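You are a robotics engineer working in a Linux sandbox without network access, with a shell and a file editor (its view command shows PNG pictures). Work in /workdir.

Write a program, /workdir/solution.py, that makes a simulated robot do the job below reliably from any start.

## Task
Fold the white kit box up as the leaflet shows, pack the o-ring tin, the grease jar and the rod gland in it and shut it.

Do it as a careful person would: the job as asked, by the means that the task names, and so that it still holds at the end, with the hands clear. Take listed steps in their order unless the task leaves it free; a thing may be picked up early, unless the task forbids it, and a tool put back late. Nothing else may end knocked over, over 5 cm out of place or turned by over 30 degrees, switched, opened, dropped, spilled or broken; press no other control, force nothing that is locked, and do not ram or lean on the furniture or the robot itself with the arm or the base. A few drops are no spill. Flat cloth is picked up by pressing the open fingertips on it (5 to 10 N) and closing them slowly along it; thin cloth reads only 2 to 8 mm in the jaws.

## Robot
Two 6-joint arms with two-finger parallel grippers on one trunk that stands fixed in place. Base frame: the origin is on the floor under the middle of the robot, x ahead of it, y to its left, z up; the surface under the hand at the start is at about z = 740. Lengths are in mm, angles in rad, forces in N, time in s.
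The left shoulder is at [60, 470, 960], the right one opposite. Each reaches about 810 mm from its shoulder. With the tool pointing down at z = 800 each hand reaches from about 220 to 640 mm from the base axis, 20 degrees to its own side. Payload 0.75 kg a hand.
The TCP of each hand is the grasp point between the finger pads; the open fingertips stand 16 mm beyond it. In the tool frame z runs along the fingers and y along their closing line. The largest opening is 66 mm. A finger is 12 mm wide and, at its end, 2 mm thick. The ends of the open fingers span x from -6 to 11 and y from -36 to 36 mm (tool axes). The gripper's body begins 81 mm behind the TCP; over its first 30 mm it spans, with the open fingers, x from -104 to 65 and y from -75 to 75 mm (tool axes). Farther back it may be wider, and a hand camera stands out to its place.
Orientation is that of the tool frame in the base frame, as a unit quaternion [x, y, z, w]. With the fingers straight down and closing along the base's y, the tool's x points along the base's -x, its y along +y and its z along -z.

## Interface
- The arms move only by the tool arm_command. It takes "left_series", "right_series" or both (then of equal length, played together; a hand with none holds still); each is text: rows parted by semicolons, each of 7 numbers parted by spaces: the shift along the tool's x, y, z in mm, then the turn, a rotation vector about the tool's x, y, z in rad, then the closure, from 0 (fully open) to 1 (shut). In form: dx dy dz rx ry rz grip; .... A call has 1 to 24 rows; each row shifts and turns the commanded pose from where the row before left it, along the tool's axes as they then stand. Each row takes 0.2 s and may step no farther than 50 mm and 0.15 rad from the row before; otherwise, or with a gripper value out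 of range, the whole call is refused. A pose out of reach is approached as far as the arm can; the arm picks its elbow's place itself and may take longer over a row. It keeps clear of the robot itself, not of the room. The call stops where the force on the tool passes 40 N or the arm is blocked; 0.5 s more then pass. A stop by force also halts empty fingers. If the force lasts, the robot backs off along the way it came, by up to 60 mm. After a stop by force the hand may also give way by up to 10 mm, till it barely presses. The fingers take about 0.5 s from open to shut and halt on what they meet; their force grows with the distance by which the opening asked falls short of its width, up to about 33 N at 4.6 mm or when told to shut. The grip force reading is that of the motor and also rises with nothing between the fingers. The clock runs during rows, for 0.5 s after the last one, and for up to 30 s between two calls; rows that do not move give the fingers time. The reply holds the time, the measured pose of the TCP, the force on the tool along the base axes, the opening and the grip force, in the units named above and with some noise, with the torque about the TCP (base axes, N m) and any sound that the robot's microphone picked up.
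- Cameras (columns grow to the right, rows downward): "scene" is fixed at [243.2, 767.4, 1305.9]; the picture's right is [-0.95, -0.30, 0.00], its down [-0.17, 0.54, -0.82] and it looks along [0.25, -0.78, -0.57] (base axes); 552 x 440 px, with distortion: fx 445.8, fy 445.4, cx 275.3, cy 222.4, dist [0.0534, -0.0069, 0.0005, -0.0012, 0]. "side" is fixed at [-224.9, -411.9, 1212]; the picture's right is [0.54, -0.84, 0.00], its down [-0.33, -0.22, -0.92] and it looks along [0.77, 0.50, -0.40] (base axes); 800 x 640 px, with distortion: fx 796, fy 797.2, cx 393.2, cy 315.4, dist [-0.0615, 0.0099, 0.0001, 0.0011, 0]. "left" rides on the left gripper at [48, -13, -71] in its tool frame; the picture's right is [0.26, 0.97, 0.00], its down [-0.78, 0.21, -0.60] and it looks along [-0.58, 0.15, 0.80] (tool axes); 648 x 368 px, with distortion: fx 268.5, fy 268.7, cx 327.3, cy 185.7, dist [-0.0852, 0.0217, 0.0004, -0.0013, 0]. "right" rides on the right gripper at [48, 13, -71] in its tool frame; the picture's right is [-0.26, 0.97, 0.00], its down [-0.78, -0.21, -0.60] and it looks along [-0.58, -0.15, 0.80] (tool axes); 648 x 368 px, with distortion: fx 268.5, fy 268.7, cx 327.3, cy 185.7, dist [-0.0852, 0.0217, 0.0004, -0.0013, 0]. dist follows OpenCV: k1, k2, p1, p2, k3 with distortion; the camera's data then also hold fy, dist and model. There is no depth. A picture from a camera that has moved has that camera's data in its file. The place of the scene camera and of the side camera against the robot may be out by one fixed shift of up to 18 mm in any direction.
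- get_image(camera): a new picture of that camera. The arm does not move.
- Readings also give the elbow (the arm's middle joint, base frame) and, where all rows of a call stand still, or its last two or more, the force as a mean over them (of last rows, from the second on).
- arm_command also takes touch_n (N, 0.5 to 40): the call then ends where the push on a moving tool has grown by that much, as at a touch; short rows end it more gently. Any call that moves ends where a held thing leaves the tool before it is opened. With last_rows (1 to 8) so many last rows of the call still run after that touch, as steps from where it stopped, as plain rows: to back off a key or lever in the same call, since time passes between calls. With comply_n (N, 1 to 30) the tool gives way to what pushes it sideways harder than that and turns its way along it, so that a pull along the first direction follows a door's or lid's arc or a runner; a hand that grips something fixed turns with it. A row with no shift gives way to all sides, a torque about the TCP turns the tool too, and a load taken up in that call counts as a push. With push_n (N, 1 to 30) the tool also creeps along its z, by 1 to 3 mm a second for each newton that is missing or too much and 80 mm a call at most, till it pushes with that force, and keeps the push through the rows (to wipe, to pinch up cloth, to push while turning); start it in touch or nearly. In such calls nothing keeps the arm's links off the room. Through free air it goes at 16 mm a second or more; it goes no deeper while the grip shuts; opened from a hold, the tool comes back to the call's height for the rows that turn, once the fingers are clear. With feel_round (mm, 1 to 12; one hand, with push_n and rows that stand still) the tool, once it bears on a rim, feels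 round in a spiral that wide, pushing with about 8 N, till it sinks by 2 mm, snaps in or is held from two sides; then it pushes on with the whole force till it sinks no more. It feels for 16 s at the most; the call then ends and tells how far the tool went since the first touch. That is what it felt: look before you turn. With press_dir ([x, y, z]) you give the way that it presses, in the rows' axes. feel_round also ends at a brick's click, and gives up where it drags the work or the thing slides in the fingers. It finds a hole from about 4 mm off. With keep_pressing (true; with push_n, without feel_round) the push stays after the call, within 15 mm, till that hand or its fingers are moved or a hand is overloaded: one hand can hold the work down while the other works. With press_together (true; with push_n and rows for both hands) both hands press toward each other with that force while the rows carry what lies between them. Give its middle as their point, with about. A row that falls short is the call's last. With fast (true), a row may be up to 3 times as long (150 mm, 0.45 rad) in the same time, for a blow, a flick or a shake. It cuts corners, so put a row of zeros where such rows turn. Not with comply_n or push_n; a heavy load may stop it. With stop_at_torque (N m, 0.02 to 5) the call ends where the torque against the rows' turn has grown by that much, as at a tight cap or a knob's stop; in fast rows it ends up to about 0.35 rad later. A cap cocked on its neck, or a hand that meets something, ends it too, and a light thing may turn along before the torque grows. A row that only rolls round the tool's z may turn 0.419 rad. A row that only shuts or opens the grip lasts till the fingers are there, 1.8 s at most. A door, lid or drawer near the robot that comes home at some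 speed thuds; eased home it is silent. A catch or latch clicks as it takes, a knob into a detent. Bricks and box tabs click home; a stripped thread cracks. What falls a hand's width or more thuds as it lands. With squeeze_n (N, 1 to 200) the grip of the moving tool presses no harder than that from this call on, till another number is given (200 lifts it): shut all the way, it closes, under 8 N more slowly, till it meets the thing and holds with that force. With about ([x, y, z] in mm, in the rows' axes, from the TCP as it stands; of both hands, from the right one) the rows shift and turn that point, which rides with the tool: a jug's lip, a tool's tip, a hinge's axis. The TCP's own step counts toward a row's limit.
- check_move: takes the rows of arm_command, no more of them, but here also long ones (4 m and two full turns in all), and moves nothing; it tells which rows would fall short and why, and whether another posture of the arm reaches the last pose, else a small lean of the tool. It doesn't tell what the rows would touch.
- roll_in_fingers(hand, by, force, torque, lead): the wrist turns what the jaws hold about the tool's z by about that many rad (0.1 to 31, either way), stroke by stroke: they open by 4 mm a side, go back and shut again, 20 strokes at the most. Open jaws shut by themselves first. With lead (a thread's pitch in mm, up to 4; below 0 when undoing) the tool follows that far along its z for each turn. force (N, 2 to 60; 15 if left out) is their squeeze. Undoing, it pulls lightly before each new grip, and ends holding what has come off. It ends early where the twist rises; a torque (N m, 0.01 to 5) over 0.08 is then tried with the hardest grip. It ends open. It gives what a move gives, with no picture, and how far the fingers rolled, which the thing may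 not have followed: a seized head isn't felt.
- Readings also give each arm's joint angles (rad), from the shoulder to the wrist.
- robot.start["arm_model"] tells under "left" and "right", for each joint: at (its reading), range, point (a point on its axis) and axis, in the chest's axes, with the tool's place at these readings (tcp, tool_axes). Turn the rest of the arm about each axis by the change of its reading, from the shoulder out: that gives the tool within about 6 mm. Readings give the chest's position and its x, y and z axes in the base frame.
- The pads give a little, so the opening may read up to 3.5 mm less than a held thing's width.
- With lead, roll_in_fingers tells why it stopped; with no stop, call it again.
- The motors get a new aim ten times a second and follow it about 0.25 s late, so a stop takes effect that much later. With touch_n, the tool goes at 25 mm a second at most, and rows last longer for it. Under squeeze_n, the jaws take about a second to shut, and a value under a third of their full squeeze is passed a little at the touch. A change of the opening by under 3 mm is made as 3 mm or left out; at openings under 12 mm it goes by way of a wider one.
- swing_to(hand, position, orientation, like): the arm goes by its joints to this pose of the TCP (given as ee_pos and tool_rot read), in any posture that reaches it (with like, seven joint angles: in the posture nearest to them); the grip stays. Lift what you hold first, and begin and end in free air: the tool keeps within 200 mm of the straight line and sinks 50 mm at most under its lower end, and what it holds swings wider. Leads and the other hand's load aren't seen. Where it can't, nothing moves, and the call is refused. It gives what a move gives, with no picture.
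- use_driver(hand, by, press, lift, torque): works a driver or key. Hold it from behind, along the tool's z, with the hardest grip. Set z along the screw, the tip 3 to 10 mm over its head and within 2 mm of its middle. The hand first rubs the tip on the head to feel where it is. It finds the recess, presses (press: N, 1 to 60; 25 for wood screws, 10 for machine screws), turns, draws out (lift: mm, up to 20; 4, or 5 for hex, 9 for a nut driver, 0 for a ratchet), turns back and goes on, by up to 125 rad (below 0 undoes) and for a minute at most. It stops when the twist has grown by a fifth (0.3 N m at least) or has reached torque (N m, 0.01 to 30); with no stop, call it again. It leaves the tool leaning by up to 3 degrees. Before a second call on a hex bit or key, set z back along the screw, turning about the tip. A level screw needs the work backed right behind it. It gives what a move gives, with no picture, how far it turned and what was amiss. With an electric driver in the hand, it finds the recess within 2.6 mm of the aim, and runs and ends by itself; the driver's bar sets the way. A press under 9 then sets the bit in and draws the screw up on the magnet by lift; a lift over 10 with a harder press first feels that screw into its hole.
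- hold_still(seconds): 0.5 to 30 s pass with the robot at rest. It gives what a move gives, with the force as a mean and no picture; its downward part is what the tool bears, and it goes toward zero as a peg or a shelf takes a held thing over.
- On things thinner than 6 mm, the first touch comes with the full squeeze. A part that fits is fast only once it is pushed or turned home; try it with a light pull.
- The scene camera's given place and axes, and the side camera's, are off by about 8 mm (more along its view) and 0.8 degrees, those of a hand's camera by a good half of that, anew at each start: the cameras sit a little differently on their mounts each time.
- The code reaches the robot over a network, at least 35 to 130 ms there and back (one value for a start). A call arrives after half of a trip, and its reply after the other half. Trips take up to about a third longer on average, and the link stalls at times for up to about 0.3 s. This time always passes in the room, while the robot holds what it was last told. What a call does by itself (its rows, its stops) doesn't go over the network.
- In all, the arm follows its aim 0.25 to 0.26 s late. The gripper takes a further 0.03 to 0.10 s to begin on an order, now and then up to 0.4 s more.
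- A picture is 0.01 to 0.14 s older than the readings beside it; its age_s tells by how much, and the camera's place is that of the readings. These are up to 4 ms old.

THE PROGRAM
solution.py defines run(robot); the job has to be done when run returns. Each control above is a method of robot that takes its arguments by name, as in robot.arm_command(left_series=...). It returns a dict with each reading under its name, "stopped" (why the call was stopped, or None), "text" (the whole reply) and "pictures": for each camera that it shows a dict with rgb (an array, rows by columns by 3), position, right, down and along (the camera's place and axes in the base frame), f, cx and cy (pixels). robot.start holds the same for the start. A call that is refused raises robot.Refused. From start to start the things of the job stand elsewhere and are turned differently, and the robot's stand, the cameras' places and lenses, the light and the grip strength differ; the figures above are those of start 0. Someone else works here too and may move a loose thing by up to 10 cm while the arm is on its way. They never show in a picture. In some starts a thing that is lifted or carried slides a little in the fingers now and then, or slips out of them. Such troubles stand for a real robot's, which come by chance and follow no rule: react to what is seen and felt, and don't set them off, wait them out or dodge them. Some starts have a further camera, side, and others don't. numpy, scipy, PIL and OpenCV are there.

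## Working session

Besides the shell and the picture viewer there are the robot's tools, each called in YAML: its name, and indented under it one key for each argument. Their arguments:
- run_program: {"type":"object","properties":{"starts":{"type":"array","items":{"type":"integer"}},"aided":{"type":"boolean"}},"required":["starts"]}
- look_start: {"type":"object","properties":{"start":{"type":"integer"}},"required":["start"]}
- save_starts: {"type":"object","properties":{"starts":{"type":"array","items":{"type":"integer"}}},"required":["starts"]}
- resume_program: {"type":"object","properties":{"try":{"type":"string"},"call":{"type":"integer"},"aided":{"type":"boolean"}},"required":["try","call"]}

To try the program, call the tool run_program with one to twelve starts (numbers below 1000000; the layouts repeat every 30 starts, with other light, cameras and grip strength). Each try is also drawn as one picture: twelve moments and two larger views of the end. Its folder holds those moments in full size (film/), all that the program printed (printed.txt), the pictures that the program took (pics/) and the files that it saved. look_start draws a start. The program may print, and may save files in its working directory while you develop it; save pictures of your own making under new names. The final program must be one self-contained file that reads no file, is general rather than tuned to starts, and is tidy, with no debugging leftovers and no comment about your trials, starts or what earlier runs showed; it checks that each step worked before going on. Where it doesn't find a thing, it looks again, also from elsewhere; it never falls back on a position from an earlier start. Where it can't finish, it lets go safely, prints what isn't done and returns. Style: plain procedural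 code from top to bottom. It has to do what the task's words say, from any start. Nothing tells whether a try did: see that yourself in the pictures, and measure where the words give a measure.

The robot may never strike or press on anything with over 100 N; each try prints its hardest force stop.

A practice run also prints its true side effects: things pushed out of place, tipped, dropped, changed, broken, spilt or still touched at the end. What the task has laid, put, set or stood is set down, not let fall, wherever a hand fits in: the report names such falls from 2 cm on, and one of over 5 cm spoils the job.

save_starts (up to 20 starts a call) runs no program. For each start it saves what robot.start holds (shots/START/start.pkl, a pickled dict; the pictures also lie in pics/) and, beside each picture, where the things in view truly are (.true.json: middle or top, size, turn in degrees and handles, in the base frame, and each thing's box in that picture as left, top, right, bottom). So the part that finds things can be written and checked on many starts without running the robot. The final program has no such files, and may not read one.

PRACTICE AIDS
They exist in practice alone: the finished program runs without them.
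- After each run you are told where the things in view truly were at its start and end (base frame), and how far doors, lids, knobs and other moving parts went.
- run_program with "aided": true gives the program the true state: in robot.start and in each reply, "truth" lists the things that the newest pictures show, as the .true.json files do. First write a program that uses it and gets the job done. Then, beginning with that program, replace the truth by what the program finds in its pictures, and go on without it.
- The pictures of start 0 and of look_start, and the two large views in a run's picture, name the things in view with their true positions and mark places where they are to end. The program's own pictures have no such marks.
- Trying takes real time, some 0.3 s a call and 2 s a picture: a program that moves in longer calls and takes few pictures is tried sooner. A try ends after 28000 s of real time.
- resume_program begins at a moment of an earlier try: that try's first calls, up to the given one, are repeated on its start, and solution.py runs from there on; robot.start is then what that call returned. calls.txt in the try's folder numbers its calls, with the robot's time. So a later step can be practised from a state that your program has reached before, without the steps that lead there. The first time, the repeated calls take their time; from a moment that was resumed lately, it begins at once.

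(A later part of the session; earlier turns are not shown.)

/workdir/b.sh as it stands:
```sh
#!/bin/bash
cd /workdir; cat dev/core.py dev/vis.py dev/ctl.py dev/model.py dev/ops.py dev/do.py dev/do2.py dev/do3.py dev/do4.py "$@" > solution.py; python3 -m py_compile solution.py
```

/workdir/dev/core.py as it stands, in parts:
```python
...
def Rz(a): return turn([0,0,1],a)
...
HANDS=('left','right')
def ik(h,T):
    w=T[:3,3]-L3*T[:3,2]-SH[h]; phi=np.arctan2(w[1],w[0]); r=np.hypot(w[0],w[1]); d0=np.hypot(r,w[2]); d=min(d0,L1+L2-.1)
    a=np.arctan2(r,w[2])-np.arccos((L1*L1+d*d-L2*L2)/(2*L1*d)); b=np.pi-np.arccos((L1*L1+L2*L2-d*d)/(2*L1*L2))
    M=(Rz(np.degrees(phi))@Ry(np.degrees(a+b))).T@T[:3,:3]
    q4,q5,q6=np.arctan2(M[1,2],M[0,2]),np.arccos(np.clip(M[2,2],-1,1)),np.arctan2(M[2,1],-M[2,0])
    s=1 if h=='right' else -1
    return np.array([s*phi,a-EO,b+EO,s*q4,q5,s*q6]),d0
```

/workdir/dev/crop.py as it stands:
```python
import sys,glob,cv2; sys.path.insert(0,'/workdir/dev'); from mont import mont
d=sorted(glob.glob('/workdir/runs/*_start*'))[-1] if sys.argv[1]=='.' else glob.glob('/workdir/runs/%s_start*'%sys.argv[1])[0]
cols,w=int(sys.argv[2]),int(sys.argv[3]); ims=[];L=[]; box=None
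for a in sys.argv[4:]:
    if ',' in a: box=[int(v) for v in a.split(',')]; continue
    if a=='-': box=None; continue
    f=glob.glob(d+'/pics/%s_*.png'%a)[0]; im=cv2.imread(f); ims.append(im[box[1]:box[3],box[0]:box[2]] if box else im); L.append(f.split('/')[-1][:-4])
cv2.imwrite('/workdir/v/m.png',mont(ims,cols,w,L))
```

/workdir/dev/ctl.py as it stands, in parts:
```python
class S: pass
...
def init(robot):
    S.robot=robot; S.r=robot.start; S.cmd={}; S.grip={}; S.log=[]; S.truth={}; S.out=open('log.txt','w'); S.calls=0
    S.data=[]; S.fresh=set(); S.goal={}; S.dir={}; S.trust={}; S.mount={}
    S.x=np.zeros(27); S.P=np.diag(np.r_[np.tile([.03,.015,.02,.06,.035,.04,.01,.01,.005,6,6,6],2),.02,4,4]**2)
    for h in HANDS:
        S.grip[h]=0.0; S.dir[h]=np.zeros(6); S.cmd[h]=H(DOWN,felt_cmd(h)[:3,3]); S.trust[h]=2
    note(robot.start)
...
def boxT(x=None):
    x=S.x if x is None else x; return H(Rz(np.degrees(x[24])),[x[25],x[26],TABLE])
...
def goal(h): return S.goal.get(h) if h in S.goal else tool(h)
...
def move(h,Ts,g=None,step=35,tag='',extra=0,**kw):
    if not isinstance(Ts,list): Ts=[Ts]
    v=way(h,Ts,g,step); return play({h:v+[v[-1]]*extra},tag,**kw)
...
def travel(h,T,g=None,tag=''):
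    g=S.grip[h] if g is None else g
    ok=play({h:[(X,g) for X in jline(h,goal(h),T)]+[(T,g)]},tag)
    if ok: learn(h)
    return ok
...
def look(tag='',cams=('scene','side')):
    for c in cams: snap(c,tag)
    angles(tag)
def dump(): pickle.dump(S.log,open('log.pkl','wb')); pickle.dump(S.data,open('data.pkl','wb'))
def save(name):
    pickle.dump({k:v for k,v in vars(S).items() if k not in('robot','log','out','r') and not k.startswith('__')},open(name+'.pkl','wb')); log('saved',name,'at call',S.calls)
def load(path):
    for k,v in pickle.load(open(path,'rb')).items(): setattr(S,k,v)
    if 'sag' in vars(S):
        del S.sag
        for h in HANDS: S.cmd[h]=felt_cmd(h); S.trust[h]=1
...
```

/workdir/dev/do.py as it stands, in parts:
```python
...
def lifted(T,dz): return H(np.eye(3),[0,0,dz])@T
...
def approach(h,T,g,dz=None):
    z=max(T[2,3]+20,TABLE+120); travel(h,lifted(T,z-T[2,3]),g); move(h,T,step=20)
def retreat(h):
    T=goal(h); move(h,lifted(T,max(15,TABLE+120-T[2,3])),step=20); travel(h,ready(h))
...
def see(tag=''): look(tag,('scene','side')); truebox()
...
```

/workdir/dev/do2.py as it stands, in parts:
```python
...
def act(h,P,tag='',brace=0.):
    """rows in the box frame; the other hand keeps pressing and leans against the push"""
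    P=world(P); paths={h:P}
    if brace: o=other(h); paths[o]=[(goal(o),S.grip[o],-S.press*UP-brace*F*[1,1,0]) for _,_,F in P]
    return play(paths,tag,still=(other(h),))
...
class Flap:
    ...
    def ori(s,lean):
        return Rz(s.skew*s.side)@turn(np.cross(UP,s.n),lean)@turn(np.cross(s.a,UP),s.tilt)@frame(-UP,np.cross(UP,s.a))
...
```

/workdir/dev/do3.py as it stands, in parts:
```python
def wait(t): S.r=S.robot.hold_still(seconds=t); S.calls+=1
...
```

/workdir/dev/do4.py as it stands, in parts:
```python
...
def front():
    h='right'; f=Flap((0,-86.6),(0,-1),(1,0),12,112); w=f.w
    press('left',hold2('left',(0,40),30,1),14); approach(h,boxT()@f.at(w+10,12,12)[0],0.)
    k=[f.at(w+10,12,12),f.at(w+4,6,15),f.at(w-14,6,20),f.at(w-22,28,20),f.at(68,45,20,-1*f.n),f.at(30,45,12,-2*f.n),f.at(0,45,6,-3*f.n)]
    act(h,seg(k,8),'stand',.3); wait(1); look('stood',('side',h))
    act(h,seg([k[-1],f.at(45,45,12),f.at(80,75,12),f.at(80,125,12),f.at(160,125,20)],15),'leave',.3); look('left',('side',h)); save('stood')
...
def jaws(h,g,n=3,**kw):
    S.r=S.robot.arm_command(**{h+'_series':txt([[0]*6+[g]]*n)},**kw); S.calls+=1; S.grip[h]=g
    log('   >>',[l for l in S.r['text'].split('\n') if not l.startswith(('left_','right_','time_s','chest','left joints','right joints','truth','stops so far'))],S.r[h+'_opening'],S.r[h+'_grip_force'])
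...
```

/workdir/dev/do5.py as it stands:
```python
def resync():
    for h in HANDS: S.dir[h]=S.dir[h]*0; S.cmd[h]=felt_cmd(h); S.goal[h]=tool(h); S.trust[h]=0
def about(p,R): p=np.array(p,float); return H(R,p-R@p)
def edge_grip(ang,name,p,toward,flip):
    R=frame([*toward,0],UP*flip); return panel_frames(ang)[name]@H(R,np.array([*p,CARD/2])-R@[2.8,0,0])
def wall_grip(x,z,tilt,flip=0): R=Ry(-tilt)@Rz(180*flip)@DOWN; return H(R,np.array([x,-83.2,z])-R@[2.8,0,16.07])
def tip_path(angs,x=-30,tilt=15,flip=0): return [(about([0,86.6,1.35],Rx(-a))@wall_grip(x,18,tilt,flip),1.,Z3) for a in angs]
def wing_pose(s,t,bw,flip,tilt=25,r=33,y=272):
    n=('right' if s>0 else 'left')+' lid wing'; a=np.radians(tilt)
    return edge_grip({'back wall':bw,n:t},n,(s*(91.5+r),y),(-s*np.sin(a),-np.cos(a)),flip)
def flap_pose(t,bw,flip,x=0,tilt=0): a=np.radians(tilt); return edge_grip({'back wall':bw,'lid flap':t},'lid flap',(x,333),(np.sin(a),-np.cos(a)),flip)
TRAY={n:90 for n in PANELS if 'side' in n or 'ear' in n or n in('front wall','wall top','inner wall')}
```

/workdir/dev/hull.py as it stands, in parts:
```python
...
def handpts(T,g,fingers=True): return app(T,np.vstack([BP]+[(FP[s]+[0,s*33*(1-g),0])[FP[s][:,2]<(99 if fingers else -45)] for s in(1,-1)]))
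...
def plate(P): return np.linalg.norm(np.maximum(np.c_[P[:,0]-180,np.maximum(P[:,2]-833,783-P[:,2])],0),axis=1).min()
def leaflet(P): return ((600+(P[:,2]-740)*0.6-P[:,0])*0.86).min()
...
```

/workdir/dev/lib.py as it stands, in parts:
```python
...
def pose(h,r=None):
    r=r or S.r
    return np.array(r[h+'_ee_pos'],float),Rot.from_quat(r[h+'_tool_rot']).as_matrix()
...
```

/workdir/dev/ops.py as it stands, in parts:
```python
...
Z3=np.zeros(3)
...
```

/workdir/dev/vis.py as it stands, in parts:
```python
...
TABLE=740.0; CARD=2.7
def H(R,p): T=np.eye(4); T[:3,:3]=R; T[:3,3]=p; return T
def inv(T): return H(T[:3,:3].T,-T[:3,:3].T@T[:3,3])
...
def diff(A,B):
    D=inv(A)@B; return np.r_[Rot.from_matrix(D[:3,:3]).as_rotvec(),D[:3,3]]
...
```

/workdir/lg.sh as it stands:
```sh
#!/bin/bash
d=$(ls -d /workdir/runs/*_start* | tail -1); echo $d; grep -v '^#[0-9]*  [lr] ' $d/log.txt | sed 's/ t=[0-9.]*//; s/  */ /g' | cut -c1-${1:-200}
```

```bash
cd /workdir && cat >> dev/do5.py <<'E'
def grip_wall(h,x,tilt):
    T=boxT()@wall_grip(x,18,tilt); approach(h,lifted(T,55),.4); move(h,T,step=14,tag='down'); jaws(h,1.)
def back_up(top=90):
    h='left'; grip_wall(h,-30,15)
    act(h,[(T,g,-1.5*UP) for T,g,F in tip_path(np.linspace(0,top,24))],'tip'); wait(3); look('tipped',('side','scene'))
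    act(h,tip_path(np.linspace(top,0,22)),'back'); jaws(h,.5); move(h,lifted(goal(h),70)); see('back')
def back_off(T,d): return T@H(np.eye(3),[0,0,-d])
def bend(h,pose,end,rest):
    T=boxT()@pose(0); travel(h,back_off(T,60),.3); move(h,T,step=12,tag='in'); jaws(h,1.); look('gripped',('side',))
    act(h,[(pose(t),1.,Z3) for t in np.linspace(0,end,int(end/6))],'turn'); wait(4); look('held',('side','scene'))
    act(h,[(pose(t),1.,Z3) for t in np.linspace(end,rest,10)],'back'); jaws(h,.6); move(h,back_off(goal(h),90),step=20); look('bent',('side','scene'))
E
sed -i 's#dev/do4.py#dev/do4.py dev/do5.py#' b.sh
cat > dev/e22.py <<'E'
def run(robot):
    init(robot)
    try:
        load('/workdir/runs/035_start26/lower.pkl'); S.calls=252; resync(); jaws('right',.5)
        move('left',lifted(goal('left'),80)); retreat('left'); retreat('right'); see('front'); look('',HANDS); save('front')
        back_up(); save('back')
        bw=S.truth['back wall']['now']; travel('left',H(ori(-90,30),[330,330,1020])); grip_wall('right',0,12); save('held')
        bend('left',lambda t:wing_pose(1,t,bw,1,20,37,272),152,86); save('wing1')
        bw=S.truth['back wall']['now']
        bend('left',lambda t:wing_pose(-1,t,bw,-1,15,37,272),152,86); save('wing2')
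        bw=S.truth['back wall']['now']
        bend('left',lambda t:flap_pose(t,bw,-1),108,60); save('flap')
    finally: dump()
E
./b.sh dev/e22.py
```

```text
(no output)
```

resume_program:
  try: "035_start26"
  call: 252
  aided: true

```text
start 26: the program ran to its end; ended at 614 s after 68 calls; force stops 11, the hardest at 46 N; side effects: kit box front is still touched; kit box inner is still touched; picture: runs/036_start26/film.png
truly, at the start (base frame, mm): white kit box middle [388.0, 42.0, 741.0], turned -6.0 degrees; o-ring tin middle [306.0, -241.0, 751.0], turned -98.0 degrees; white kit box inside top [388.0, 44.0, 743.0], turned -6.0 degrees; grease jar middle [536.0, -163.0, 752.0], turned 99.0 degrees; rod gland middle [406.0, -210.0, 751.0], turned -26.0 degrees; white kit box left side middle [265.0, 54.0, 741.0], turned to 0.0 degrees (shut 90.0, open 0.0); white kit box back wall middle [399.0, 155.0, 741.0], turned to -0.0 degrees (shut 90.0, open 0.0); white kit box front wall middle [377.0, -70.0, 741.0], turned to -0.0 degrees (shut 90.0, open 0.0); white kit box left back ear middle [276.0, 166.0, 741.0], turned to 0.0 degrees (shut 90.0, open 0.0); white kit box left front ear middle [255.0, -58.0, 741.0], turned to -0.0 degrees (shut 90.0, open 0.0); white kit box wall top middle [374.0, -100.0, 741.0], turned to -0.0 degrees (shut 90.0, open 0.0); white kit box right side middle [511.0, 30.0, 741.0], turned to 0.0 degrees (shut 90.0, open 0.0); white kit box inner wall middle [371.0, -129.0, 741.0], turned to -0.0 degrees (shut 90.0, open 0.0); white kit box right back ear middle [521.0, 142.0, 741.0], turned to 0.0 degrees (shut 90.0, open 0.0); white kit box right front ear middle [499.0, -82.0, 741.0],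 turned to -0.0 degrees (shut 90.0, open 0.0); white kit box lid middle [410.0, 263.0, 741.0], turned to 0.0 degrees (shut 90.0, open 0.0)
truly, at the end (base frame, mm): white kit box middle [338.0, 63.0, 742.0], turned 4.0 degrees; o-ring tin middle [306.0, -241.0, 751.0], turned -98.0 degrees; white kit box inside top [338.0, 65.0, 743.0], turned 4.0 degrees; grease jar middle [536.0, -163.0, 752.0], turned 99.0 degrees; rod gland middle [406.0, -210.0, 751.0], turned -26.0 degrees; white kit box inner wall middle [343.0, -17.0, 769.0], turned to 96.7 degrees (shut 90.0, open 0.0); white kit box front wall middle [344.0, -24.0, 768.0], turned to 89.6 degrees (shut 90.0, open 0.0); white kit box wall top middle [343.0, -20.0, 795.0], turned to 83.8 degrees (shut 90.0, open 0.0); white kit box left front ear middle [276.0, -24.0, 768.0], turned to 89.6 degrees (shut 90.0, open 0.0); white kit box lid flap middle [318.0, 386.0, 761.0], turned to 0.4 degrees (shut 90.0, open 0.0); white kit box left side middle [242.0, 57.0, 768.0], turned to 89.7 degrees (shut 90.0, open 0.0); white kit box right side middle [434.0, 69.0, 768.0], turned to 90.0 degrees (shut 90.0, open 0.0); white kit box left back ear middle [266.0, 143.0, 768.0], turned to 88.6 degrees (shut 90.0, open 0.0); white kit box right back ear middle [400.0, 151.0, 768.0], turned to 88.8 degrees (shut 90.0, open 0.0); white kit box lid middle [324.0, 283.0, 753.0], turned to -1.8 degrees (shut 90.0, open 0.0); white kit box back wall middle [331.0, 176.0, 744.0], turned to 6.2 degrees (shut 90.0, open 0.0)
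truly, parts that move: white kit box left side turns from 90 (shut) to 0 (open) degrees: 0 at the start, 0 to 90.5 on the way, 89.7 at the end; white kit box back wall turns from 90 (shut) to 0 (open) degrees: -0 at the start, -1.5 to 27.3 on the way, 6.2 at the end; white kit box front wall turns from 90 (shut) to 0 (open) degrees: -0 at the start, -0 to 90.4 on the way, 89.6 at the end; white kit box left back ear turns from 90 (shut) to 0 (open) degrees: 0 at the start, 0 to 88.9 on the way, 88.6 at the end; white kit box left front ear turns from 90 (shut) to 0 (open) degrees: -0 at the start, -0 to 89.9 on the way, 89.6 at the end; white kit box wall top turns from 90 (shut) to 0 (open) degrees: -0 at the start, -0 to 97.9 on the way, 83.8 at the end; white kit box right side turns from 90 (shut) to 0 (open) degrees: 0 at the start, 0 to 90.1 on the way, 90 at the end; white kit box inner wall turns from 90 (shut) to 0 (open) degrees: -0 at the start, -0 to 102.9 on the way, 96.7 at the end
```

```bash
cd /workdir && ./lg.sh 170 | sed 's/rs=[0-9.]* //; s/ls=[0-9.]* //; s/[rl][fb]e=[89][0-9] //g'
```

```text
/workdir/runs/036_start26
 >> [] 33.0 0.0
 [front] #260 [340.0, 31.0, 742.0] 3.0 0 fw=90 wt=82 iw=98
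 [] #262 [340.0, 31.0, 742.0] 3.0 0 fw=90 wt=82 iw=98
saved front at call 262
#265 down l box [-32. -82.8 32.5] err [-0.5 0.4 -1.8] F [2.6, -5.3, 4.5] op 40.0 d 561
 >> [] 8.3 27.2
 >> ["left hand out of reach, approached as far as the arm can: row 12 (row 12: the arm can't take that pose from this posture; short by 6.0 mm and 0.035 rad)"]
#267 stopped l box [-31.3 -19.7 134.3] err [ 0.1 -139.2 -36.8] F [7.7, -13.1, -4.4] op 8.6 d 224
#267 tip l box [-31.3 -19.7 134.3] err [0. 0. 0.] F [7.7, -13.1, -4.4] op 8.6 d 390
 [tipped] #270 [340.0, 61.0, 804.0] 3.0 37 fw=90 wt=83 iw=97 bw=26 l=11
 >> ["left hand out of reach, approached as far as the arm can: row 1 (row 1: the arm can't take that pose from this posture; short by 22.0 mm and 0.122 rad)"]
#271 stopped l box [-31.6 -16.8 135.2] err [ -0.1 66.4 101. ] F [6.9, -12.2, -5.8] op 8.6 d 561
#271 back l box [-31.6 -16.8 135.2] err [0. 0. 0.] F [6.9, -12.2, -5.8] op 8.6 d 386
 >> [] 32.5 0.1
 [back] #275 [339.0, 64.0, 741.0] 3.0 0 fw=90 wt=83 iw=96 bw=6 l=-2
saved back at call 275
#279 down r box [ -2.3 -83.1 32.7] err [-1.7 0.1 -1.6] F [1.8, 5.0, 4.8] op 40.0 d 509
 >> [] 8.3 26.7
saved held at call 280
 >> ['stopped in row 10 (left hand): the force on the tool passed its limit at 40 N (the readings are from after the stop); the commanded pose is now the measured one']
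#282 stopped l box [167.9 313.7 66.2] err [ 21.5 -14.3 39.5] F [4.7, 2.0, 1.3] op 46.5 d 507
 >> ['stopped in row 7 (left hand): the force on the tool passed its limit at 40 N (the readings are from after the stop); the commanded pose is now the measured one']
#283 stopped l box [163.1 304.6 64.6] err [37.2 32.7 43.7] F [-6.3, -1.6, 2.2] op 46.5 d 482
#283 in l box [163.1 304.6 64.6] err [0. 0. 0.] F [-6.3, -1.6, 2.2] op 46.5 d 494
 >> [] 0.0 19.1
 [gripped] #285 [339.0, 63.0, 742.0] 3.0 0 fw=90 wt=84 iw=97 l=-2
 >> ['stopped in row 4 (left hand): the force on the tool passed its limit at 41 N (the readings are from after the stop); the commanded pose is now the measured one']
#286 stopped l box [161. 300.8 64.7] err [99.9 30.6 27.8] F [-4.9, -1.9, 2.4] op 0.0 d 286
#286 turn l box [161. 300.8 64.7] err [0. 0. 0.] F [-4.9, -1.9, 2.4] op 0.0 d 490
 [held] #289 [339.0, 63.0, 742.0] 3.0 0 fw=90 wt=84 iw=97 l=-2
 >> ['stopped in row 14 (left hand): the force on the tool passed its limit at 40 N (the readings are from after the stop); the commanded pose is now the measured one']
#290 stopped l box [ 96.3 284.9 53.6] err [ 2.4 16.5 -1.3] F [-7.3, -2.9, 2.3] op 0.0 d 361
#290 back l box [ 96.3 284.9 53.6] err [0. 0. 0.] F [-7.3, -2.9, 2.3] op 0.0 d 342
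 >> [] 26.0 0.1
 [bent] #294 [338.0, 63.0, 742.0] 3.0 0 fw=90 wt=84 iw=97 l=-2
saved wing1 at call 294
 >> ['stopped in row 8 (left hand): the force on the tool passed its limit at 40 N (the readings are from after the stop); the commanded pose is now the measured one']
#295 stopped l box [ 17. 389.3 40.6] err [158.3 60. 13.7] F [-4.7, -1.5, 3.5] op 46.0 d 205
!! far left [199.2 328.7 760.8] 195.07918604547487 [ -34.3 72.5 153.3 85. 74.4 -136.8]
 >> ['stopped in row 7 (left hand): the force on the tool passed its limit at 42 N (the readings are from after the stop); the commanded pose is now the measured one']
#296 stopped l box [-13.7 363.4 42.2] err [112.1 91.7 21.4] F [-4.9, -2.6, 1.9] op 46.0 d 195
#296 in l box [-13.7 363.4 42.2] err [0. 0. 0.] F [-4.9, -2.6, 1.9] op 46.0 d 259
 >> [] 0.0 21.2
 [gripped] #298 [338.0, 63.0, 742.0] 3.0 0 fw=90 wt=84 iw=97 l=-2
!! far left [200. 328. 768.3] 179.01289680132308 [ -32.5 68.1 156.5 88.1 73.3 -124. ]
 >> ["left hand out of reach, approached as far as the arm can: row 2 (row 2: the arm would meet the robot's body; short by 23.0 mm and 0.087 rad)", 'stopped in row 3 (le
#299 stopped l box [-17. 362.8 45.3] err [44.2 92.8 8.5] F [-4.3, -3.0, 1.0] op 0.0 d 276
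#299 turn l box [-17. 362.8 45.3] err [0. 0. 0.] F [-4.3, -3.0, 1.0] op 0.0 d 251
 [held] #302 [338.0, 63.0, 742.0] 3.0 0 fw=90 wt=84 iw=97 l=-2
 >> ['stopped in row 8 (left hand): the force on the tool passed its limit at 40 N (the readings are from after the stop); the commanded pose is now the measured one']
#303 stopped l box [-18.2 337. 47.6] err [75.7 68.9 -7.3] F [2.9, 0.6, 0.7] op 0.0 d 183
#303 back l box [-18.2 337. 47.6] err [0. 0. 0.] F [2.9, 0.6, 0.7] op 0.0 d 250
 >> [] 26.0 0.0
 [bent] #307 [338.0, 63.0, 742.0] 4.0 0 fw=90 wt=84 iw=97 bw=6 l=-2
saved wing2 at call 307
 >> ['stopped in row 10 (left hand): the force on the tool passed its limit at 40 N (the readings are from after the stop); the commanded pose is now the measured one']
#308 stopped l box [ -4.1 402.7 56.1] err [-6.9 11.5 21.7] F [3.2, 2.3, -0.4] op 46.0 d 347
 >> ['stopped in row 3 (left hand): the force on the tool passed its limit at 40 N (the readings are from after the stop); the commanded pose is now the measured one']
#309 stopped l box [ -1.9 399.6 56.6] err [-4.7 68.1 28.6] F [-1.2, -2.3, 1.7] op 46.0 d 325
#309 in l box [ -1.9 399.6 56.6] err [0. 0. 0.] F [-1.2, -2.3, 1.7] op 46.0 d 324
 >> [] 0.0 21.3
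 [gripped] #311 [338.0, 63.0, 742.0] 4.0 0 fw=90 wt=84 iw=97 bw=6 l=-2
 >> ['stopped in row 3 (left hand): the force on the tool passed its limit at 40 N (the readings are from after the stop); the commanded pose is now the measured one']
#312 stopped l box [ 0.9 397.4 57.2] err [ -1.9 110.8 3.5] F [3.4, -1.6, 0.8] op 0.0 d 335
#312 turn l box [ 0.9 397.4 57.2] err [0. 0. 0.] F [3.4, -1.6, 0.8] op 0.0 d 324
 [held] #315 [338.0, 63.0, 742.0] 4.0 0 fw=90 wt=84 iw=97 bw=6 l=-2
#316 back l box [ 0.9 314.8 53.8] err [-1.9 2.1 0. ] F [3.5, -1.5, 4.2] op 0.0 d 259
 >> [] 26.0 0.0
 [bent] #320 [338.0, 63.0, 742.0] 4.0 0 fw=90 wt=84 iw=97 bw=6 l=-2
saved flap at call 320
```

```bash
cd /workdir && python3 - <<'E'
import pickle,numpy as np
np.set_printoptions(precision=1,suppress=True,linewidth=200)
s=pickle.load(open('shots/26/start.pkl','rb'))
for h in('left','right'):
    m=s['arm_model'][h]
    for j in (m['joints'] if isinstance(m,dict) and 'joints' in m else m): print(h,j if not isinstance(j,dict) else {k:(np.degrees(v) if k in('range','at') else v) for k,v in j.items()})
for d in pickle.load(open('runs/036_start26/data.pkl','rb')):
    if 505<d['time_s']<545: print(d['time_s'],np.degrees(d['left_joint angles']))
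E
cat > /tmp/a.py <<'E'
for f in('core','vis','ctl','model','hull','ops','do','do2','do3','do4','do5'): exec(open(f'dev/{f}.py').read())
B=H(Rz(3),[340,31,740])
for x,t in((-30,15),(0,0),(0,-10)):
    print(x,t)
    for T,g,F in tip_path(np.linspace(0,90,10),x,t): q,d=ik('left',B@T); print(np.degrees(q),round(d))
E
python3 /tmp/a.py
```

```text
left at
left range
left point
left axis
left slides
left tcp
left tool_axes
right at
right range
right point
right axis
right slides
right tcp
right tool_axes
508.0 [  39.3   43.4    0.    72.2   52.9   68.  -139.2]
508.9 [  39.3   42.1    0.    71.3   52.3   69.4 -137.5]
513.2 [ 12.  -23.4   0.  132.7   6.7  62.3 -29. ]
514.9 [ 12.  -23.5   0.  132.8   6.7  62.3 -29. ]
518.1 [ 11.9 -23.6   0.  132.9   6.7  62.2 -28.9]
523.4 [ 68.5  49.9   0.   50.1 -13.   76.   75.8]
524.5 [ 68.7  51.8   0.   53.  -13.5  70.9  77. ]
525.9 [ 68.8  56.    0.   55.7 -14.3  64.   78.7]
530.5 [ 60.2  20.4   0.  110.5  23.8   6.5  48.1]
535.3 [ 59.8  19.9   0.  111.5  34.8   5.9  37.1]
538.0 [ 59.5  10.1   0.  107.9  13.6  16.   59.5]
543.6 [  5.2 -16.9   0.  119.4  34.6  75.3 -90.9]
-30 15
[ 69.1  56.7  54.3 -15.7  65.1  78.2] 564
[ 67.7  45.5  71.1 -14.3  49.9  79.9] 525
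[ 65.9  36.1  85.2 -12.2  35.5  80. ] 484
[63.6 27.9 97.8 -7.2 21.2 76.6] 441
[ 60.7  21.1 109.4  18.7   7.7  51.6] 397
[ 57.2  16.  119.9 130.2  10.8 -59.5] 353
[ 52.8  13.1 129.3 145.2  26.6 -75.1] 312
[ 47.7  13.  137.3 147.6  44.3 -79.1] 275
[ 42.   16.8 143.4 146.8  63.4 -81.8] 246
[ 36.   24.6 146.9 143.7  83.2 -85. ] 229
0 0
[61.2 67.1 32.1 -0.  80.8 64.2] 596
[59.3 52.2 56.7  5.2 62.3 60.2] 559
[56.8 41.8 73.1 13.3 48.4 52.5] 520
[53.9 33.4 86.7 26.9 37.3 38.6] 479
[50.2 26.7 98.4 49.4 30.5 15.1] 439
[ 45.9  21.9 108.8  77.5  31.  -14.7] 399
[ 40.9  19.3 117.6  98.8  39.1 -38.7] 363
[ 35.5  19.3 124.8 110.3  51.7 -54.2] 332
[ 29.8  22.4 130.  115.3  66.4 -64.8] 309
[ 24.3  28.5 132.7 116.1  81.5 -73.2] 296
0 -10
[58.  76.8 13.3  8.8 94.7 61.4] 613
[56.  57.7 46.5 14.4 72.9 54.2] 577
[53.5 46.3 65.2 22.6 59.3 44.6] 540
[50.4 37.7 79.5 34.7 49.6 30.8] 502
[46.7 31.  91.5 51.1 44.2 12.2] 463
[ 42.3  26.2 101.8  69.5  44.3  -9.1] 426
[ 37.5  23.6 110.5  85.4  49.8 -28.8] 393
[ 32.2  23.4 117.4  96.1  59.4 -44.5] 364
[ 26.9  26.  122.4 101.8  71.3 -56.8] 343
[ 21.9  31.2 125.  103.7  84.1 -67. ] 331
```

```bash
cd /workdir && python3 - <<'E'
import pickle,numpy as np
np.set_printoptions(precision=1,suppress=True,linewidth=200)
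s=pickle.load(open('shots/26/start.pkl','rb'))
for h in('left','right'):
    m=s['arm_model'][h]; print(h,np.degrees(m['range']).tolist())
E
python3 dev/crop.py . 2 700 $(ls runs/036_start26/pics | grep -E 'side.png|scene.png' | cut -c1-3 | awk '$1>=300' | sed -n '3,4p' | tr '\n' ' ')
```

```text
left [[-175.00021824019274, 175.00021824019274], [-103.99986122537625, 69.99997270451807], [0.0, 0.0], [2.000195662801704, 178.00022525549772], [-175.00021824019274, 175.00021824019274], [-105.00024553567467, 125.99972168501448], [-175.00021824019274, 175.00021824019274]]
right [[-175.00021824019274, 175.00021824019274], [-103.99986122537625, 69.99997270451807], [0.0, 0.0], [2.000195662801704, 178.00022525549772], [-175.00021824019274, 175.00021824019274], [-105.00024553567467, 125.99972168501448], [-175.00021824019274, 175.00021824019274]]
```

View /workdir/v/m.png

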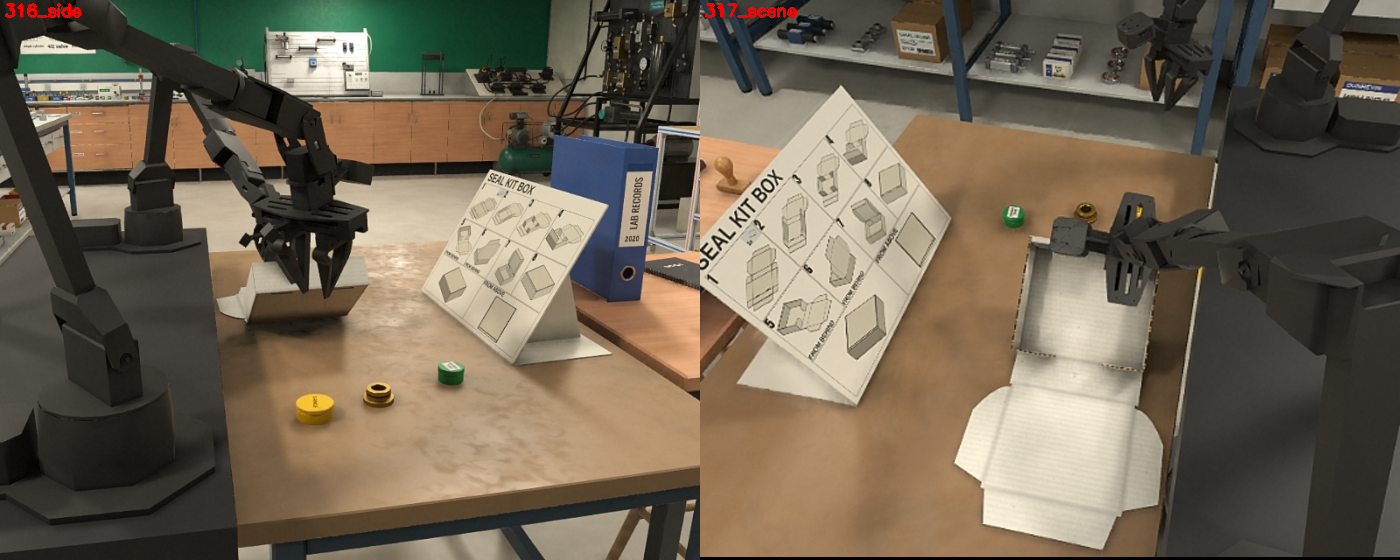

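```bash
cd /workdir && cat > dev/opt2.py <<'E'
for f in('core','vis','ctl','model','hull','ops','do','do2','do3','do4','do5'): exec(open(f'dev/{f}.py').read())
def margin(h,B,path):
    Q=[];D=[]
    for T in path: q,d=ik(h,B@T); Q.append(np.degrees(q)); D.append(d)
    Q=np.array(Q); jump=abs(np.diff(Q[:,[3,5]],axis=0)).max() if len(Q)>1 else 0
    P=np.vstack([handpts(B@T,.5)[::9] for T in path[::3]+path[-1:]])
    m=dict(d=(575-max(D))/2,near=(min(D)-230)/2,q5lo=Q[:,4].min()-10,q5hi=126-Q[:,4].max(),q6=175-abs(Q[:,5]).max(),q4=175-abs(Q[:,3]).max(),jump=90-jump,plate=plate(P)/1.5,leaf=leaflet(P)/2)
    return m
def best(name,fn,lo,hi,n=700):
    rng=np.random.default_rng(0); lo=np.array(lo,float); hi=np.array(hi,float); b=(-1e9,None,None)
    for i in range(n):
        v=rng.uniform(lo,hi) if i<n//2 else np.clip(b[1]+rng.normal(size=len(lo))*(hi-lo)*.06,lo,hi)
        B=H(Rz(v[2]),[v[0],v[1],740]); m={}
        for h,path in fn(v[3:]): m|={h[0]+k:x for k,x in margin(h,B,path).items()}
        s=min(m.values())-.03*abs(v[2])
        if s>b[0]: b=(s,v,m)
    print(name,np.round(b[1]),{k:round(x) for k,x in sorted(b[2].items(),key=lambda t:t[1])[:5]})
if __name__=='__main__':
    hold=('right',[wall_grip(0,18,12)]); lo=[340,30,-30]; hi=[420,120,30]
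    best('tip',lambda u:[hold,('left',[T for T,g,F in tip_path(np.linspace(0,90,10),u[0],u[1])])],lo+[-40,-15],hi+[40,20])
    for s in(1,-1):
        for fl in(1,-1): best('wing %d %d'%(s,fl),lambda u:[hold,('left',[wing_pose(s,t,47,fl,u[0],37,272) for t in np.linspace(0,152,12)])],lo+[0],hi+[30])
    for fl in(1,-1): best('flap %d'%fl,lambda u:[hold,('left',[flap_pose(t,47,fl,0,u[0]) for t in np.linspace(0,108,12)])],lo+[-20],hi+[20])
E
time python3 dev/opt2.py
```

```text
tip [348.  58. -24. -17.   8.] {'ld': 29, 'lq5lo': 29, 'lplate': 29, 'rd': 29, 'rplate': 35}
wing 1 1 [340.  80.  12.   0.] {'lq6': 23, 'rd': 24, 'lnear': 27, 'lq5lo': 35, 'rq5lo': 44}
wing 1 -1 [420.  30.   8.  16.] {'lq6': 17, 'lq5lo': 17, 'rd': 24, 'lleaf': 25, 'ld': 33}
wing -1 1 [368.  30.  27.  30.] {'lplate': 14, 'lnear': 15, 'rd': 32, 'lq5lo': 33, 'rq5lo': 37}
wing -1 -1 [355.  30. -21.   0.] {'rd': 41, 'rplate': 42, 'lnear': 42, 'rq5lo': 45, 'lq5lo': 51}
flap 1 [420.  30.  26.   5.] {'lq6': -3, 'lq5hi': -3, 'lnear': -3, 'lq5lo': 10, 'rd': 16}
flap -1 [359.  30. -24.  16.] {'lq5hi': 39, 'rd': 39, 'lq5lo': 40, 'rplate': 42, 'rq5lo': 46}
real	0m33.545s
user	0m32.748s
sys	0m0.893s
```

```bash
cd /workdir && cat > /tmp/a.py <<'E'
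exec(open('dev/opt2.py').read().split("if __name__")[0])
for c in((350,55,-20),(350,55,-12),(345,60,-5),(345,70,0)):
    B=H(Rz(c[2]),[c[0],c[1],740]); print(c)
    def pr(n,h,p): m=margin(h,B,p); print('  ',n,{k:round(x) for k,x in sorted(m.items(),key=lambda t:t[1])[:3]})
    pr('hold','right',[wall_grip(0,18,12)])
    for x,t in((-15,8),(0,0)): pr('tip %d %d'%(x,t),'left',[T for T,g,F in tip_path(np.linspace(0,90,10),x,t)])
    for s,fl in((1,1),(1,-1),(-1,-1)):
        for tau in(0,15): pr('wing %d %d %d'%(s,fl,tau),'left',[wing_pose(s,t,47,fl,tau,37,272) for t in np.linspace(0,152,12)])
    pr('flap','left',[flap_pose(t,47,-1,0,10) for t in np.linspace(0,108,12)])
E
python3 /tmp/a.py
```

```text
(350, 55, -20)
   hold {'d': 32, 'plate': 39, 'q5lo': 48}
   tip -15 8 {'d': 24, 'q5lo': 27, 'plate': 34}
   tip 0 0 {'d': 7, 'q5hi': 34, 'q5lo': 40}
   wing 1 1 0 {'q6': 13, 'd': 14, 'leaf': 35}
   wing 1 1 15 {'d': -11, 'q6': 2, 'q5hi': 21}
   wing 1 -1 0 {'q6': -1, 'd': 11, 'leaf': 17}
   wing 1 -1 15 {'d': -14, 'q6': -3, 'leaf': 5}
   wing -1 -1 0 {'near': 36, 'q5lo': 52, 'q6': 59}
   wing -1 -1 15 {'near': 10, 'q5lo': 37, 'q6': 47}
   flap {'q5hi': 33, 'q5lo': 46, 'd': 54}
(350, 55, -12)
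   hold {'d': 33, 'q5lo': 45, 'plate': 46}
   tip -15 8 {'d': 18, 'q5lo': 21, 'plate': 41}
   tip 0 0 {'d': 3, 'q5lo': 34, 'q5hi': 38}
   wing 1 1 0 {'q6': 15, 'd': 38, 'leaf': 49}
   wing 1 1 15 {'q6': 8, 'd': 12, 'q5hi': 35}
   wing 1 -1 0 {'q6': -2, 'leaf': 30, 'd': 35}
   wing 1 -1 15 {'q6': -1, 'd': 10, 'leaf': 17}
   wing -1 -1 0 {'near': 11, 'q5lo': 45, 'q6': 57}
   wing -1 -1 15 {'near': -14, 'q5lo': 28, 'q6': 44}
   flap {'q5hi': 27, 'q5lo': 42, 'd': 54}
(345, 60, -5)
   hold {'d': 33, 'q5lo': 44, 'plate': 50}
   tip -15 8 {'q5lo': 15, 'd': 16, 'near': 30}
   tip 0 0 {'d': 4, 'q5lo': 28, 'q5hi': 41}
   wing 1 1 0 {'q6': 17, 'q5lo': 48, 'd': 62}
   wing 1 1 15 {'q6': 11, 'q5lo': 29, 'd': 36}
   wing 1 -1 0 {'q6': -3, 'leaf': 45, 'q5lo': 48}
   wing 1 -1 15 {'q6': 0, 'q5lo': 29, 'leaf': 31}
   wing -1 -1 0 {'near': -12, 'plate': 38, 'q5lo': 38}
   wing -1 -1 15 {'near': -36, 'q5lo': 19, 'plate': 33}
   flap {'q5hi': 23, 'q5lo': 37, 'near': 38}
(345, 70, 0)
   hold {'d': 29, 'q5lo': 44, 'plate': 56}
   tip -15 8 {'q5lo': 11, 'near': 16, 'd': 17}
   tip 0 0 {'d': 6, 'q5lo': 24, 'near': 36}
   wing 1 1 0 {'q6': 19, 'q5lo': 44, 'near': 65}
   wing 1 1 15 {'q6': 13, 'q5lo': 26, 'near': 47}
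   wing 1 -1 0 {'q6': -4, 'q5lo': 44, 'leaf': 56}
   wing 1 -1 15 {'q6': 0, 'q5lo': 25, 'leaf': 41}
   wing -1 -1 0 {'near': -26, 'plate': 27, 'q5lo': 34}
   wing -1 -1 15 {'near': -48, 'q5lo': 12, 'plate': 26}
   flap {'q5hi': 21, 'near': 22, 'q5lo': 35}
```

```bash
cd /workdir && cat >> dev/do5.py <<'E'
_play=play
def play(paths,tag='',still=(),**kw):
    if not _play(paths,tag,still,**kw) and 'held thing' not in str(S.r['stopped']): look('abort'); raise SystemExit
    return True
def carry(x,y,yaw,h='right'):
    G=inv(boxT())@goal(h); B=H(Rz(yaw),[x,y,TABLE]); move(h,[lifted(goal(h),3),lifted(B@G,3),B@G],step=12,tag='carry',extra=1); S.x[24:27]=np.radians(yaw),x,y
def back_up(top=90):
    h='left'; grip_wall(h,-15,8)
    act(h,[(T,g,-2*UP) for T,g,F in tip_path(np.linspace(0,top,24),-15,8)],'tip'); wait(3); look('tipped',('side','scene'))
    act(h,tip_path(np.linspace(top,0,22),-15,8),'back'); jaws(h,.5); move(h,lifted(goal(h),70)); see('back')
E
cat > dev/e22.py <<'E'
def run(robot):
    init(robot)
    try:
        load('/workdir/runs/036_start26/front.pkl'); grip_wall('right',0,12); carry(355,55,-15); jaws('right',.5); retreat('right'); see('carried'); save('carried')
        back_up(); save('back')
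        bw=S.truth['back wall']['now']; assert bw>35
        travel('left',H(ori(-90,30),[380,330,1050])); grip_wall('right',0,12); save('held')
        bend('left',lambda t:wing_pose(1,t,bw,1,4,37,272),152,86); save('wing1')
        bw=S.truth['back wall']['now']
        bend('left',lambda t:wing_pose(-1,t,bw,-1,4,37,272),152,86); save('wing2')
        bw=S.truth['back wall']['now']
        bend('left',lambda t:flap_pose(t,bw,-1,0,10),108,60); save('flap')
    finally: dump()
E
./b.sh dev/e22.py; cat > l3.sh <<'E'
#!/bin/bash
/workdir/lg.sh ${1:-170} | sed 's/rs=[0-9.]* //; s/ls=[0-9.]* //; s/[rl][fb]e=[89][0-9] //g; s/fw=[89][0-9] wt=8[0-9] iw=9[0-9]//; s/\.0\([],]\)/\1/g'
E
chmod +x l3.sh
```

```text
(no output)
```

resume_program:
  try: "036_start26"
  call: 262
  aided: true

```text
start 26: the program crashed; ended at 562 s after 23 calls; force stops 0; side effects: none; picture: runs/037_start26/film.png
truly, at the start (base frame, mm): white kit box middle [388.0, 42.0, 741.0], turned -6.0 degrees; o-ring tin middle [306.0, -241.0, 751.0], turned -98.0 degrees; white kit box inside top [388.0, 44.0, 743.0], turned -6.0 degrees; grease jar middle [536.0, -163.0, 752.0], turned 99.0 degrees; rod gland middle [406.0, -210.0, 751.0], turned -26.0 degrees; white kit box left side middle [265.0, 54.0, 741.0], turned to 0.0 degrees (shut 90.0, open 0.0); white kit box back wall middle [399.0, 155.0, 741.0], turned to -0.0 degrees (shut 90.0, open 0.0); white kit box front wall middle [377.0, -70.0, 741.0], turned to -0.0 degrees (shut 90.0, open 0.0); white kit box left back ear middle [276.0, 166.0, 741.0], turned to 0.0 degrees (shut 90.0, open 0.0); white kit box left front ear middle [255.0, -58.0, 741.0], turned to -0.0 degrees (shut 90.0, open 0.0);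 white kit box wall top middle [374.0, -100.0, 741.0], turned to -0.0 degrees (shut 90.0, open 0.0); white kit box right side middle [511.0, 30.0, 741.0], turned to 0.0 degrees (shut 90.0, open 0.0); white kit box inner wall middle [371.0, -129.0, 741.0], turned to -0.0 degrees (shut 90.0, open 0.0); white kit box right back ear middle [521.0, 142.0, 741.0], turned to 0.0 degrees (shut 90.0, open 0.0); white kit box right front ear middle [499.0, -82.0, 741.0], turned to -0.0 degrees (shut 90.0, open 0.0); white kit box lid middle [410.0, 263.0, 741.0], turned to 0.0 degrees (shut 90.0, open 0.0)
truly, at the end (base frame, mm): white kit box middle [354.0, 55.0, 741.0], turned -13.0 degrees; o-ring tin middle [306.0, -241.0, 751.0], turned -98.0 degrees; white kit box inside top [355.0, 57.0, 743.0], turned -13.0 degrees; grease jar middle [536.0, -163.0, 752.0], turned 99.0 degrees; rod gland middle [406.0, -210.0, 751.0], turned -26.0 degrees; white kit box wall top middle [335.0, -26.0, 795.0], turned to 82.7 degrees (shut 90.0, open 0.0); white kit box inner wall middle [336.0, -22.0, 769.0], turned to 96.4 degrees (shut 90.0, open 0.0); white kit box front wall middle [334.0, -29.0, 768.0], turned to 89.5 degrees (shut 90.0, open 0.0); white kit box left side middle [260.0, 78.0, 768.0], turned to 89.8 degrees (shut 90.0, open 0.0); white kit box right side middle [448.0, 33.0, 768.0], turned to 90.1 degrees (shut 90.0, open 0.0); white kit box left back ear middle [308.0, 152.0, 768.0], turned to 89.4 degrees (shut 90.0, open 0.0); white kit box right back ear middle [439.0, 121.0, 768.0], turned to 89.4 degrees (shut 90.0, open 0.0); white kit box back wall middle [380.0, 162.0, 756.0], turned to 32.0 degrees (shut 90.0, open 0.0); white kit box lid middle [401.0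, 251.0, 812.0], turned to -1.1 degrees (shut 90.0, open 0.0); white kit box left lid wing middle [292.0, 280.0, 813.0], turned to 0.3 degrees (shut 90.0, open 0.0); white kit box right lid wing middle [511.0, 228.0, 813.0], turned to 0.2 degrees (shut 90.0, open 0.0)
truly, parts that move: white kit box left side turns from 90 (shut) to 0 (open) degrees: 0 at the start, 0 to 89.8 on the way, 89.8 at the end; white kit box back wall turns from 90 (shut) to 0 (open) degrees: -0 at the start, -0.1 to 86.1 on the way, 32 at the end; white kit box front wall turns from 90 (shut) to 0 (open) degrees: -0 at the start, -0 to 90.4 on the way, 89.5 at the end; white kit box left back ear turns from 90 (shut) to 0 (open) degrees: 0 at the start, 0 to 89.4 on the way, 89.4 at the end; white kit box left front ear turns from 90 (shut) to 0 (open) degrees: -0 at the start, -0 to -0 on the way, -0 at the end; white kit box wall top turns from 90 (shut) to 0 (open) degrees: -0 at the start, -0 to 83.3 on the way, 82.7 at the end; white kit box right side turns from 90 (shut) to 0 (open) degrees: 0 at the start, 0 to 90.1 on the way, 90.1 at the end; white kit box inner wall turns from 90 (shut) to 0 (open) degrees: -0 at the start, -0 to 98.6 on the way, 96.4 at the end
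Traceback (most recent call last):
  File "solution.py", line 651, in run
    bw=S.truth['back wall']['now']; assert bw>35
                                           ^^^^^
AssertionError
```

```bash
cd /workdir && ./l3.sh
```

```text
/workdir/runs/037_start26
#265 down r box [ -2.3 -83.8 31.9] err [-1.7 -0.6 -2.4] F [0.9, 1.8, 5.4] op 40.0 d 480
 >> [] 8.3 26.9
#267 carry r box [-11.3 -56.5 31.8] err [-1.2 -0.7 -2.5] F [-8.6, -18.8, 3.6] op 8.3 d 511
 >> [] 33.3 0.0
 [carried] #272 [355, 54, 741] -14.0 0 
saved carried at call 272
#275 down l box [-14.7 -82.8 32.3] err [-0.2 0.4 -2. ] F [1.3, -2, 5.4] op 40.0 d 537
 >> [] 8.3 26.5
#277 tip l box [-15.9 118.9 171.2] err [-1.5 -0.7 0.1] F [-6.5, 1.2, 8.8] op 8.6 d 344
 [tipped] #280 [376, 146, 828] -14.0 86  bw=86
#281 back l box [-13.4 -82.7 34.4] err [1. 0.5 0.1] F [-9.6, 18.9, 2.8] op 8.3 d 537
 >> [] 33.3 0.0
 [back] #285 [354, 55, 741] -13.0 0  bw=32
saved back at call 285
```

```bash
cd /workdir && cat > /tmp/a.py <<'E'
exec(open('dev/opt2.py').read().split("if __name__")[0])
for c in((354,55,-13),):
    B=H(Rz(c[2]),[c[0],c[1],740]); print(c)
    def pr(n,h,p): m=margin(h,B,p); print('  ',n,{k:round(x) for k,x in sorted(m.items(),key=lambda t:t[1])[:3]})
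    for bw in(26,32,47,60,75):
      for s,fl in((1,1),(-1,-1)):
        pr('wing %d %d %d'%(s,fl,bw),'left',[back_off(wing_pose(s,0,30,fl,4,37,272),60)]+[wing_pose(s,t,min(bw,30+t),fl,4,37,272) for t in np.linspace(0,152,12)])
      pr('flap','left',[back_off(flap_pose(0,30,-1,0,10),50)]+[flap_pose(t,min(bw,30+t),-1,0,10) for t in np.linspace(0,108,12)])
E
python3 /tmp/a.py
```

```text
(354, 55, -13)
   wing 1 1 26 {'d': 17, 'leaf': 18, 'q6': 25}
   wing -1 -1 26 {'near': 15, 'plate': 44, 'q5hi': 52}
   flap {'q5lo': 32, 'q5hi': 48, 'near': 65}
   wing 1 1 32 {'d': 17, 'leaf': 22, 'q6': 25}
   wing -1 -1 32 {'near': 11, 'plate': 45, 'q5hi': 53}
   flap {'q5lo': 36, 'q5hi': 46, 'near': 67}
   wing 1 1 47 {'d': 17, 'leaf': 22, 'q6': 25}
   wing -1 -1 47 {'near': 9, 'q5lo': 42, 'plate': 50}
   flap {'q5hi': 28, 'q5lo': 42, 'd': 53}
   wing 1 1 60 {'d': 17, 'leaf': 22, 'q6': 25}
   wing -1 -1 60 {'near': 9, 'q6': 29, 'q5lo': 37}
   flap {'q5hi': 13, 'd': 34, 'q5lo': 43}
   wing 1 1 75 {'d': 8, 'q6': 22, 'leaf': 22}
   wing -1 -1 75 {'q6': 2, 'near': 9, 'q5lo': 37}
   flap {'q5hi': -1, 'd': 13, 'q5lo': 43}
```

```bash
cd /workdir && cat > dev/e22.py <<'E'
def run(robot):
    init(robot)
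    try:
        load('/workdir/runs/037_start26/back.pkl')
        bw=S.truth['back wall']['now']-1
        travel('left',H(ori(-90,30),[380,330,1000])); grip_wall('right',0,12); save('held')
        bend('left',lambda t:wing_pose(1,t,bw,1,4,37,272),152,86); save('wing1')
        bw=S.truth['back wall']['now']-1; travel('left',H(ori(-90,40),[400,350,980]))
        bend('left',lambda t:wing_pose(-1,t,bw,-1,4,37,272),152,86); save('wing2')
        bw=S.truth['back wall']['now']-1
        bend('left',lambda t:flap_pose(t,bw,-1,0,10),122,68); save('flap')
    finally: dump()
E
./b.sh dev/e22.py
```

```text
(no output)
```

resume_program:
  try: "037_start26"
  call: 285
  aided: true

```text
start 26: the program ran to its end; ended at 660 s after 49 calls; force stops 0; side effects: kit box front is still touched; kit box inner is still touched; picture: runs/038_start26/film.png
truly, at the start (base frame, mm): white kit box middle [388.0, 42.0, 741.0], turned -6.0 degrees; o-ring tin middle [306.0, -241.0, 751.0], turned -98.0 degrees; white kit box inside top [388.0, 44.0, 743.0], turned -6.0 degrees; grease jar middle [536.0, -163.0, 752.0], turned 99.0 degrees; rod gland middle [406.0, -210.0, 751.0], turned -26.0 degrees; white kit box left side middle [265.0, 54.0, 741.0], turned to 0.0 degrees (shut 90.0, open 0.0); white kit box back wall middle [399.0, 155.0, 741.0], turned to -0.0 degrees (shut 90.0, open 0.0); white kit box front wall middle [377.0, -70.0, 741.0], turned to -0.0 degrees (shut 90.0, open 0.0); white kit box left back ear middle [276.0, 166.0, 741.0], turned to 0.0 degrees (shut 90.0, open 0.0); white kit box left front ear middle [255.0, -58.0, 741.0], turned to -0.0 degrees (shut 90.0, open 0.0); white kit box wall top middle [374.0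, -100.0, 741.0], turned to -0.0 degrees (shut 90.0, open 0.0); white kit box right side middle [511.0, 30.0, 741.0], turned to 0.0 degrees (shut 90.0, open 0.0); white kit box inner wall middle [371.0, -129.0, 741.0], turned to -0.0 degrees (shut 90.0, open 0.0); white kit box right back ear middle [521.0, 142.0, 741.0], turned to 0.0 degrees (shut 90.0, open 0.0); white kit box right front ear middle [499.0, -82.0, 741.0], turned to -0.0 degrees (shut 90.0, open 0.0); white kit box lid middle [410.0, 263.0, 741.0], turned to 0.0 degrees (shut 90.0, open 0.0)
truly, at the end (base frame, mm): white kit box middle [354.0, 53.0, 741.0], turned -13.0 degrees; o-ring tin middle [306.0, -241.0, 751.0], turned -98.0 degrees; white kit box inside top [354.0, 54.0, 743.0], turned -13.0 degrees; grease jar middle [536.0, -163.0, 752.0], turned 99.0 degrees; rod gland middle [406.0, -210.0, 751.0], turned -26.0 degrees; white kit box inner wall middle [336.0, -25.0, 769.0], turned to 96.0 degrees (shut 90.0, open 0.0); white kit box front wall middle [334.0, -32.0, 768.0], turned to 89.6 degrees (shut 90.0, open 0.0); white kit box wall top middle [335.0, -28.0, 795.0], turned to 84.5 degrees (shut 90.0, open 0.0); white kit box lid flap middle [414.0, 308.0, 882.0], turned to 68.2 degrees (shut 90.0, open 0.0); white kit box left side middle [260.0, 75.0, 768.0], turned to 89.7 degrees (shut 90.0, open 0.0); white kit box right side middle [448.0, 31.0, 768.0], turned to 90.0 degrees (shut 90.0, open 0.0); white kit box lid middle [399.0, 247.0, 816.0], turned to -0.3 degrees (shut 90.0, open 0.0); white kit box left lid wing middle [305.0, 260.0, 835.0], turned to 81.0 degrees (shut 90.0, open 0.0); white kit box left back ear middle [307.0, 149.0, 768.0], turned to 89.2 degrees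 (shut 90.0, open 0.0); white kit box right back ear middle [438.0, 119.0, 768.0], turned to 89.3 degrees (shut 90.0, open 0.0); white kit box right lid wing middle [490.0, 217.0, 835.0], turned to 79.8 degrees (shut 90.0, open 0.0)
truly, parts that move: white kit box left side turns from 90 (shut) to 0 (open) degrees: 0 at the start, 0 to 89.8 on the way, 89.7 at the end; white kit box back wall turns from 90 (shut) to 0 (open) degrees: -0 at the start, -0.1 to 86.1 on the way, 32.8 at the end; white kit box front wall turns from 90 (shut) to 0 (open) degrees: -0 at the start, -0 to 90.4 on the way, 89.6 at the end; white kit box left back ear turns from 90 (shut) to 0 (open) degrees: 0 at the start, 0 to 89.4 on the way, 89.2 at the end; white kit box left front ear turns from 90 (shut) to 0 (open) degrees: -0 at the start, -0 to 90 on the way, 89.9 at the end; white kit box wall top turns from 90 (shut) to 0 (open) degrees: -0 at the start, -0 to 84.5 on the way, 84.5 at the end; white kit box right side turns from 90 (shut) to 0 (open) degrees: 0 at the start, 0 to 90.1 on the way, 90 at the end; white kit box inner wall turns from 90 (shut) to 0 (open) degrees: -0 at the start, -0 to 98.6 on the way, 96 at the end
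```

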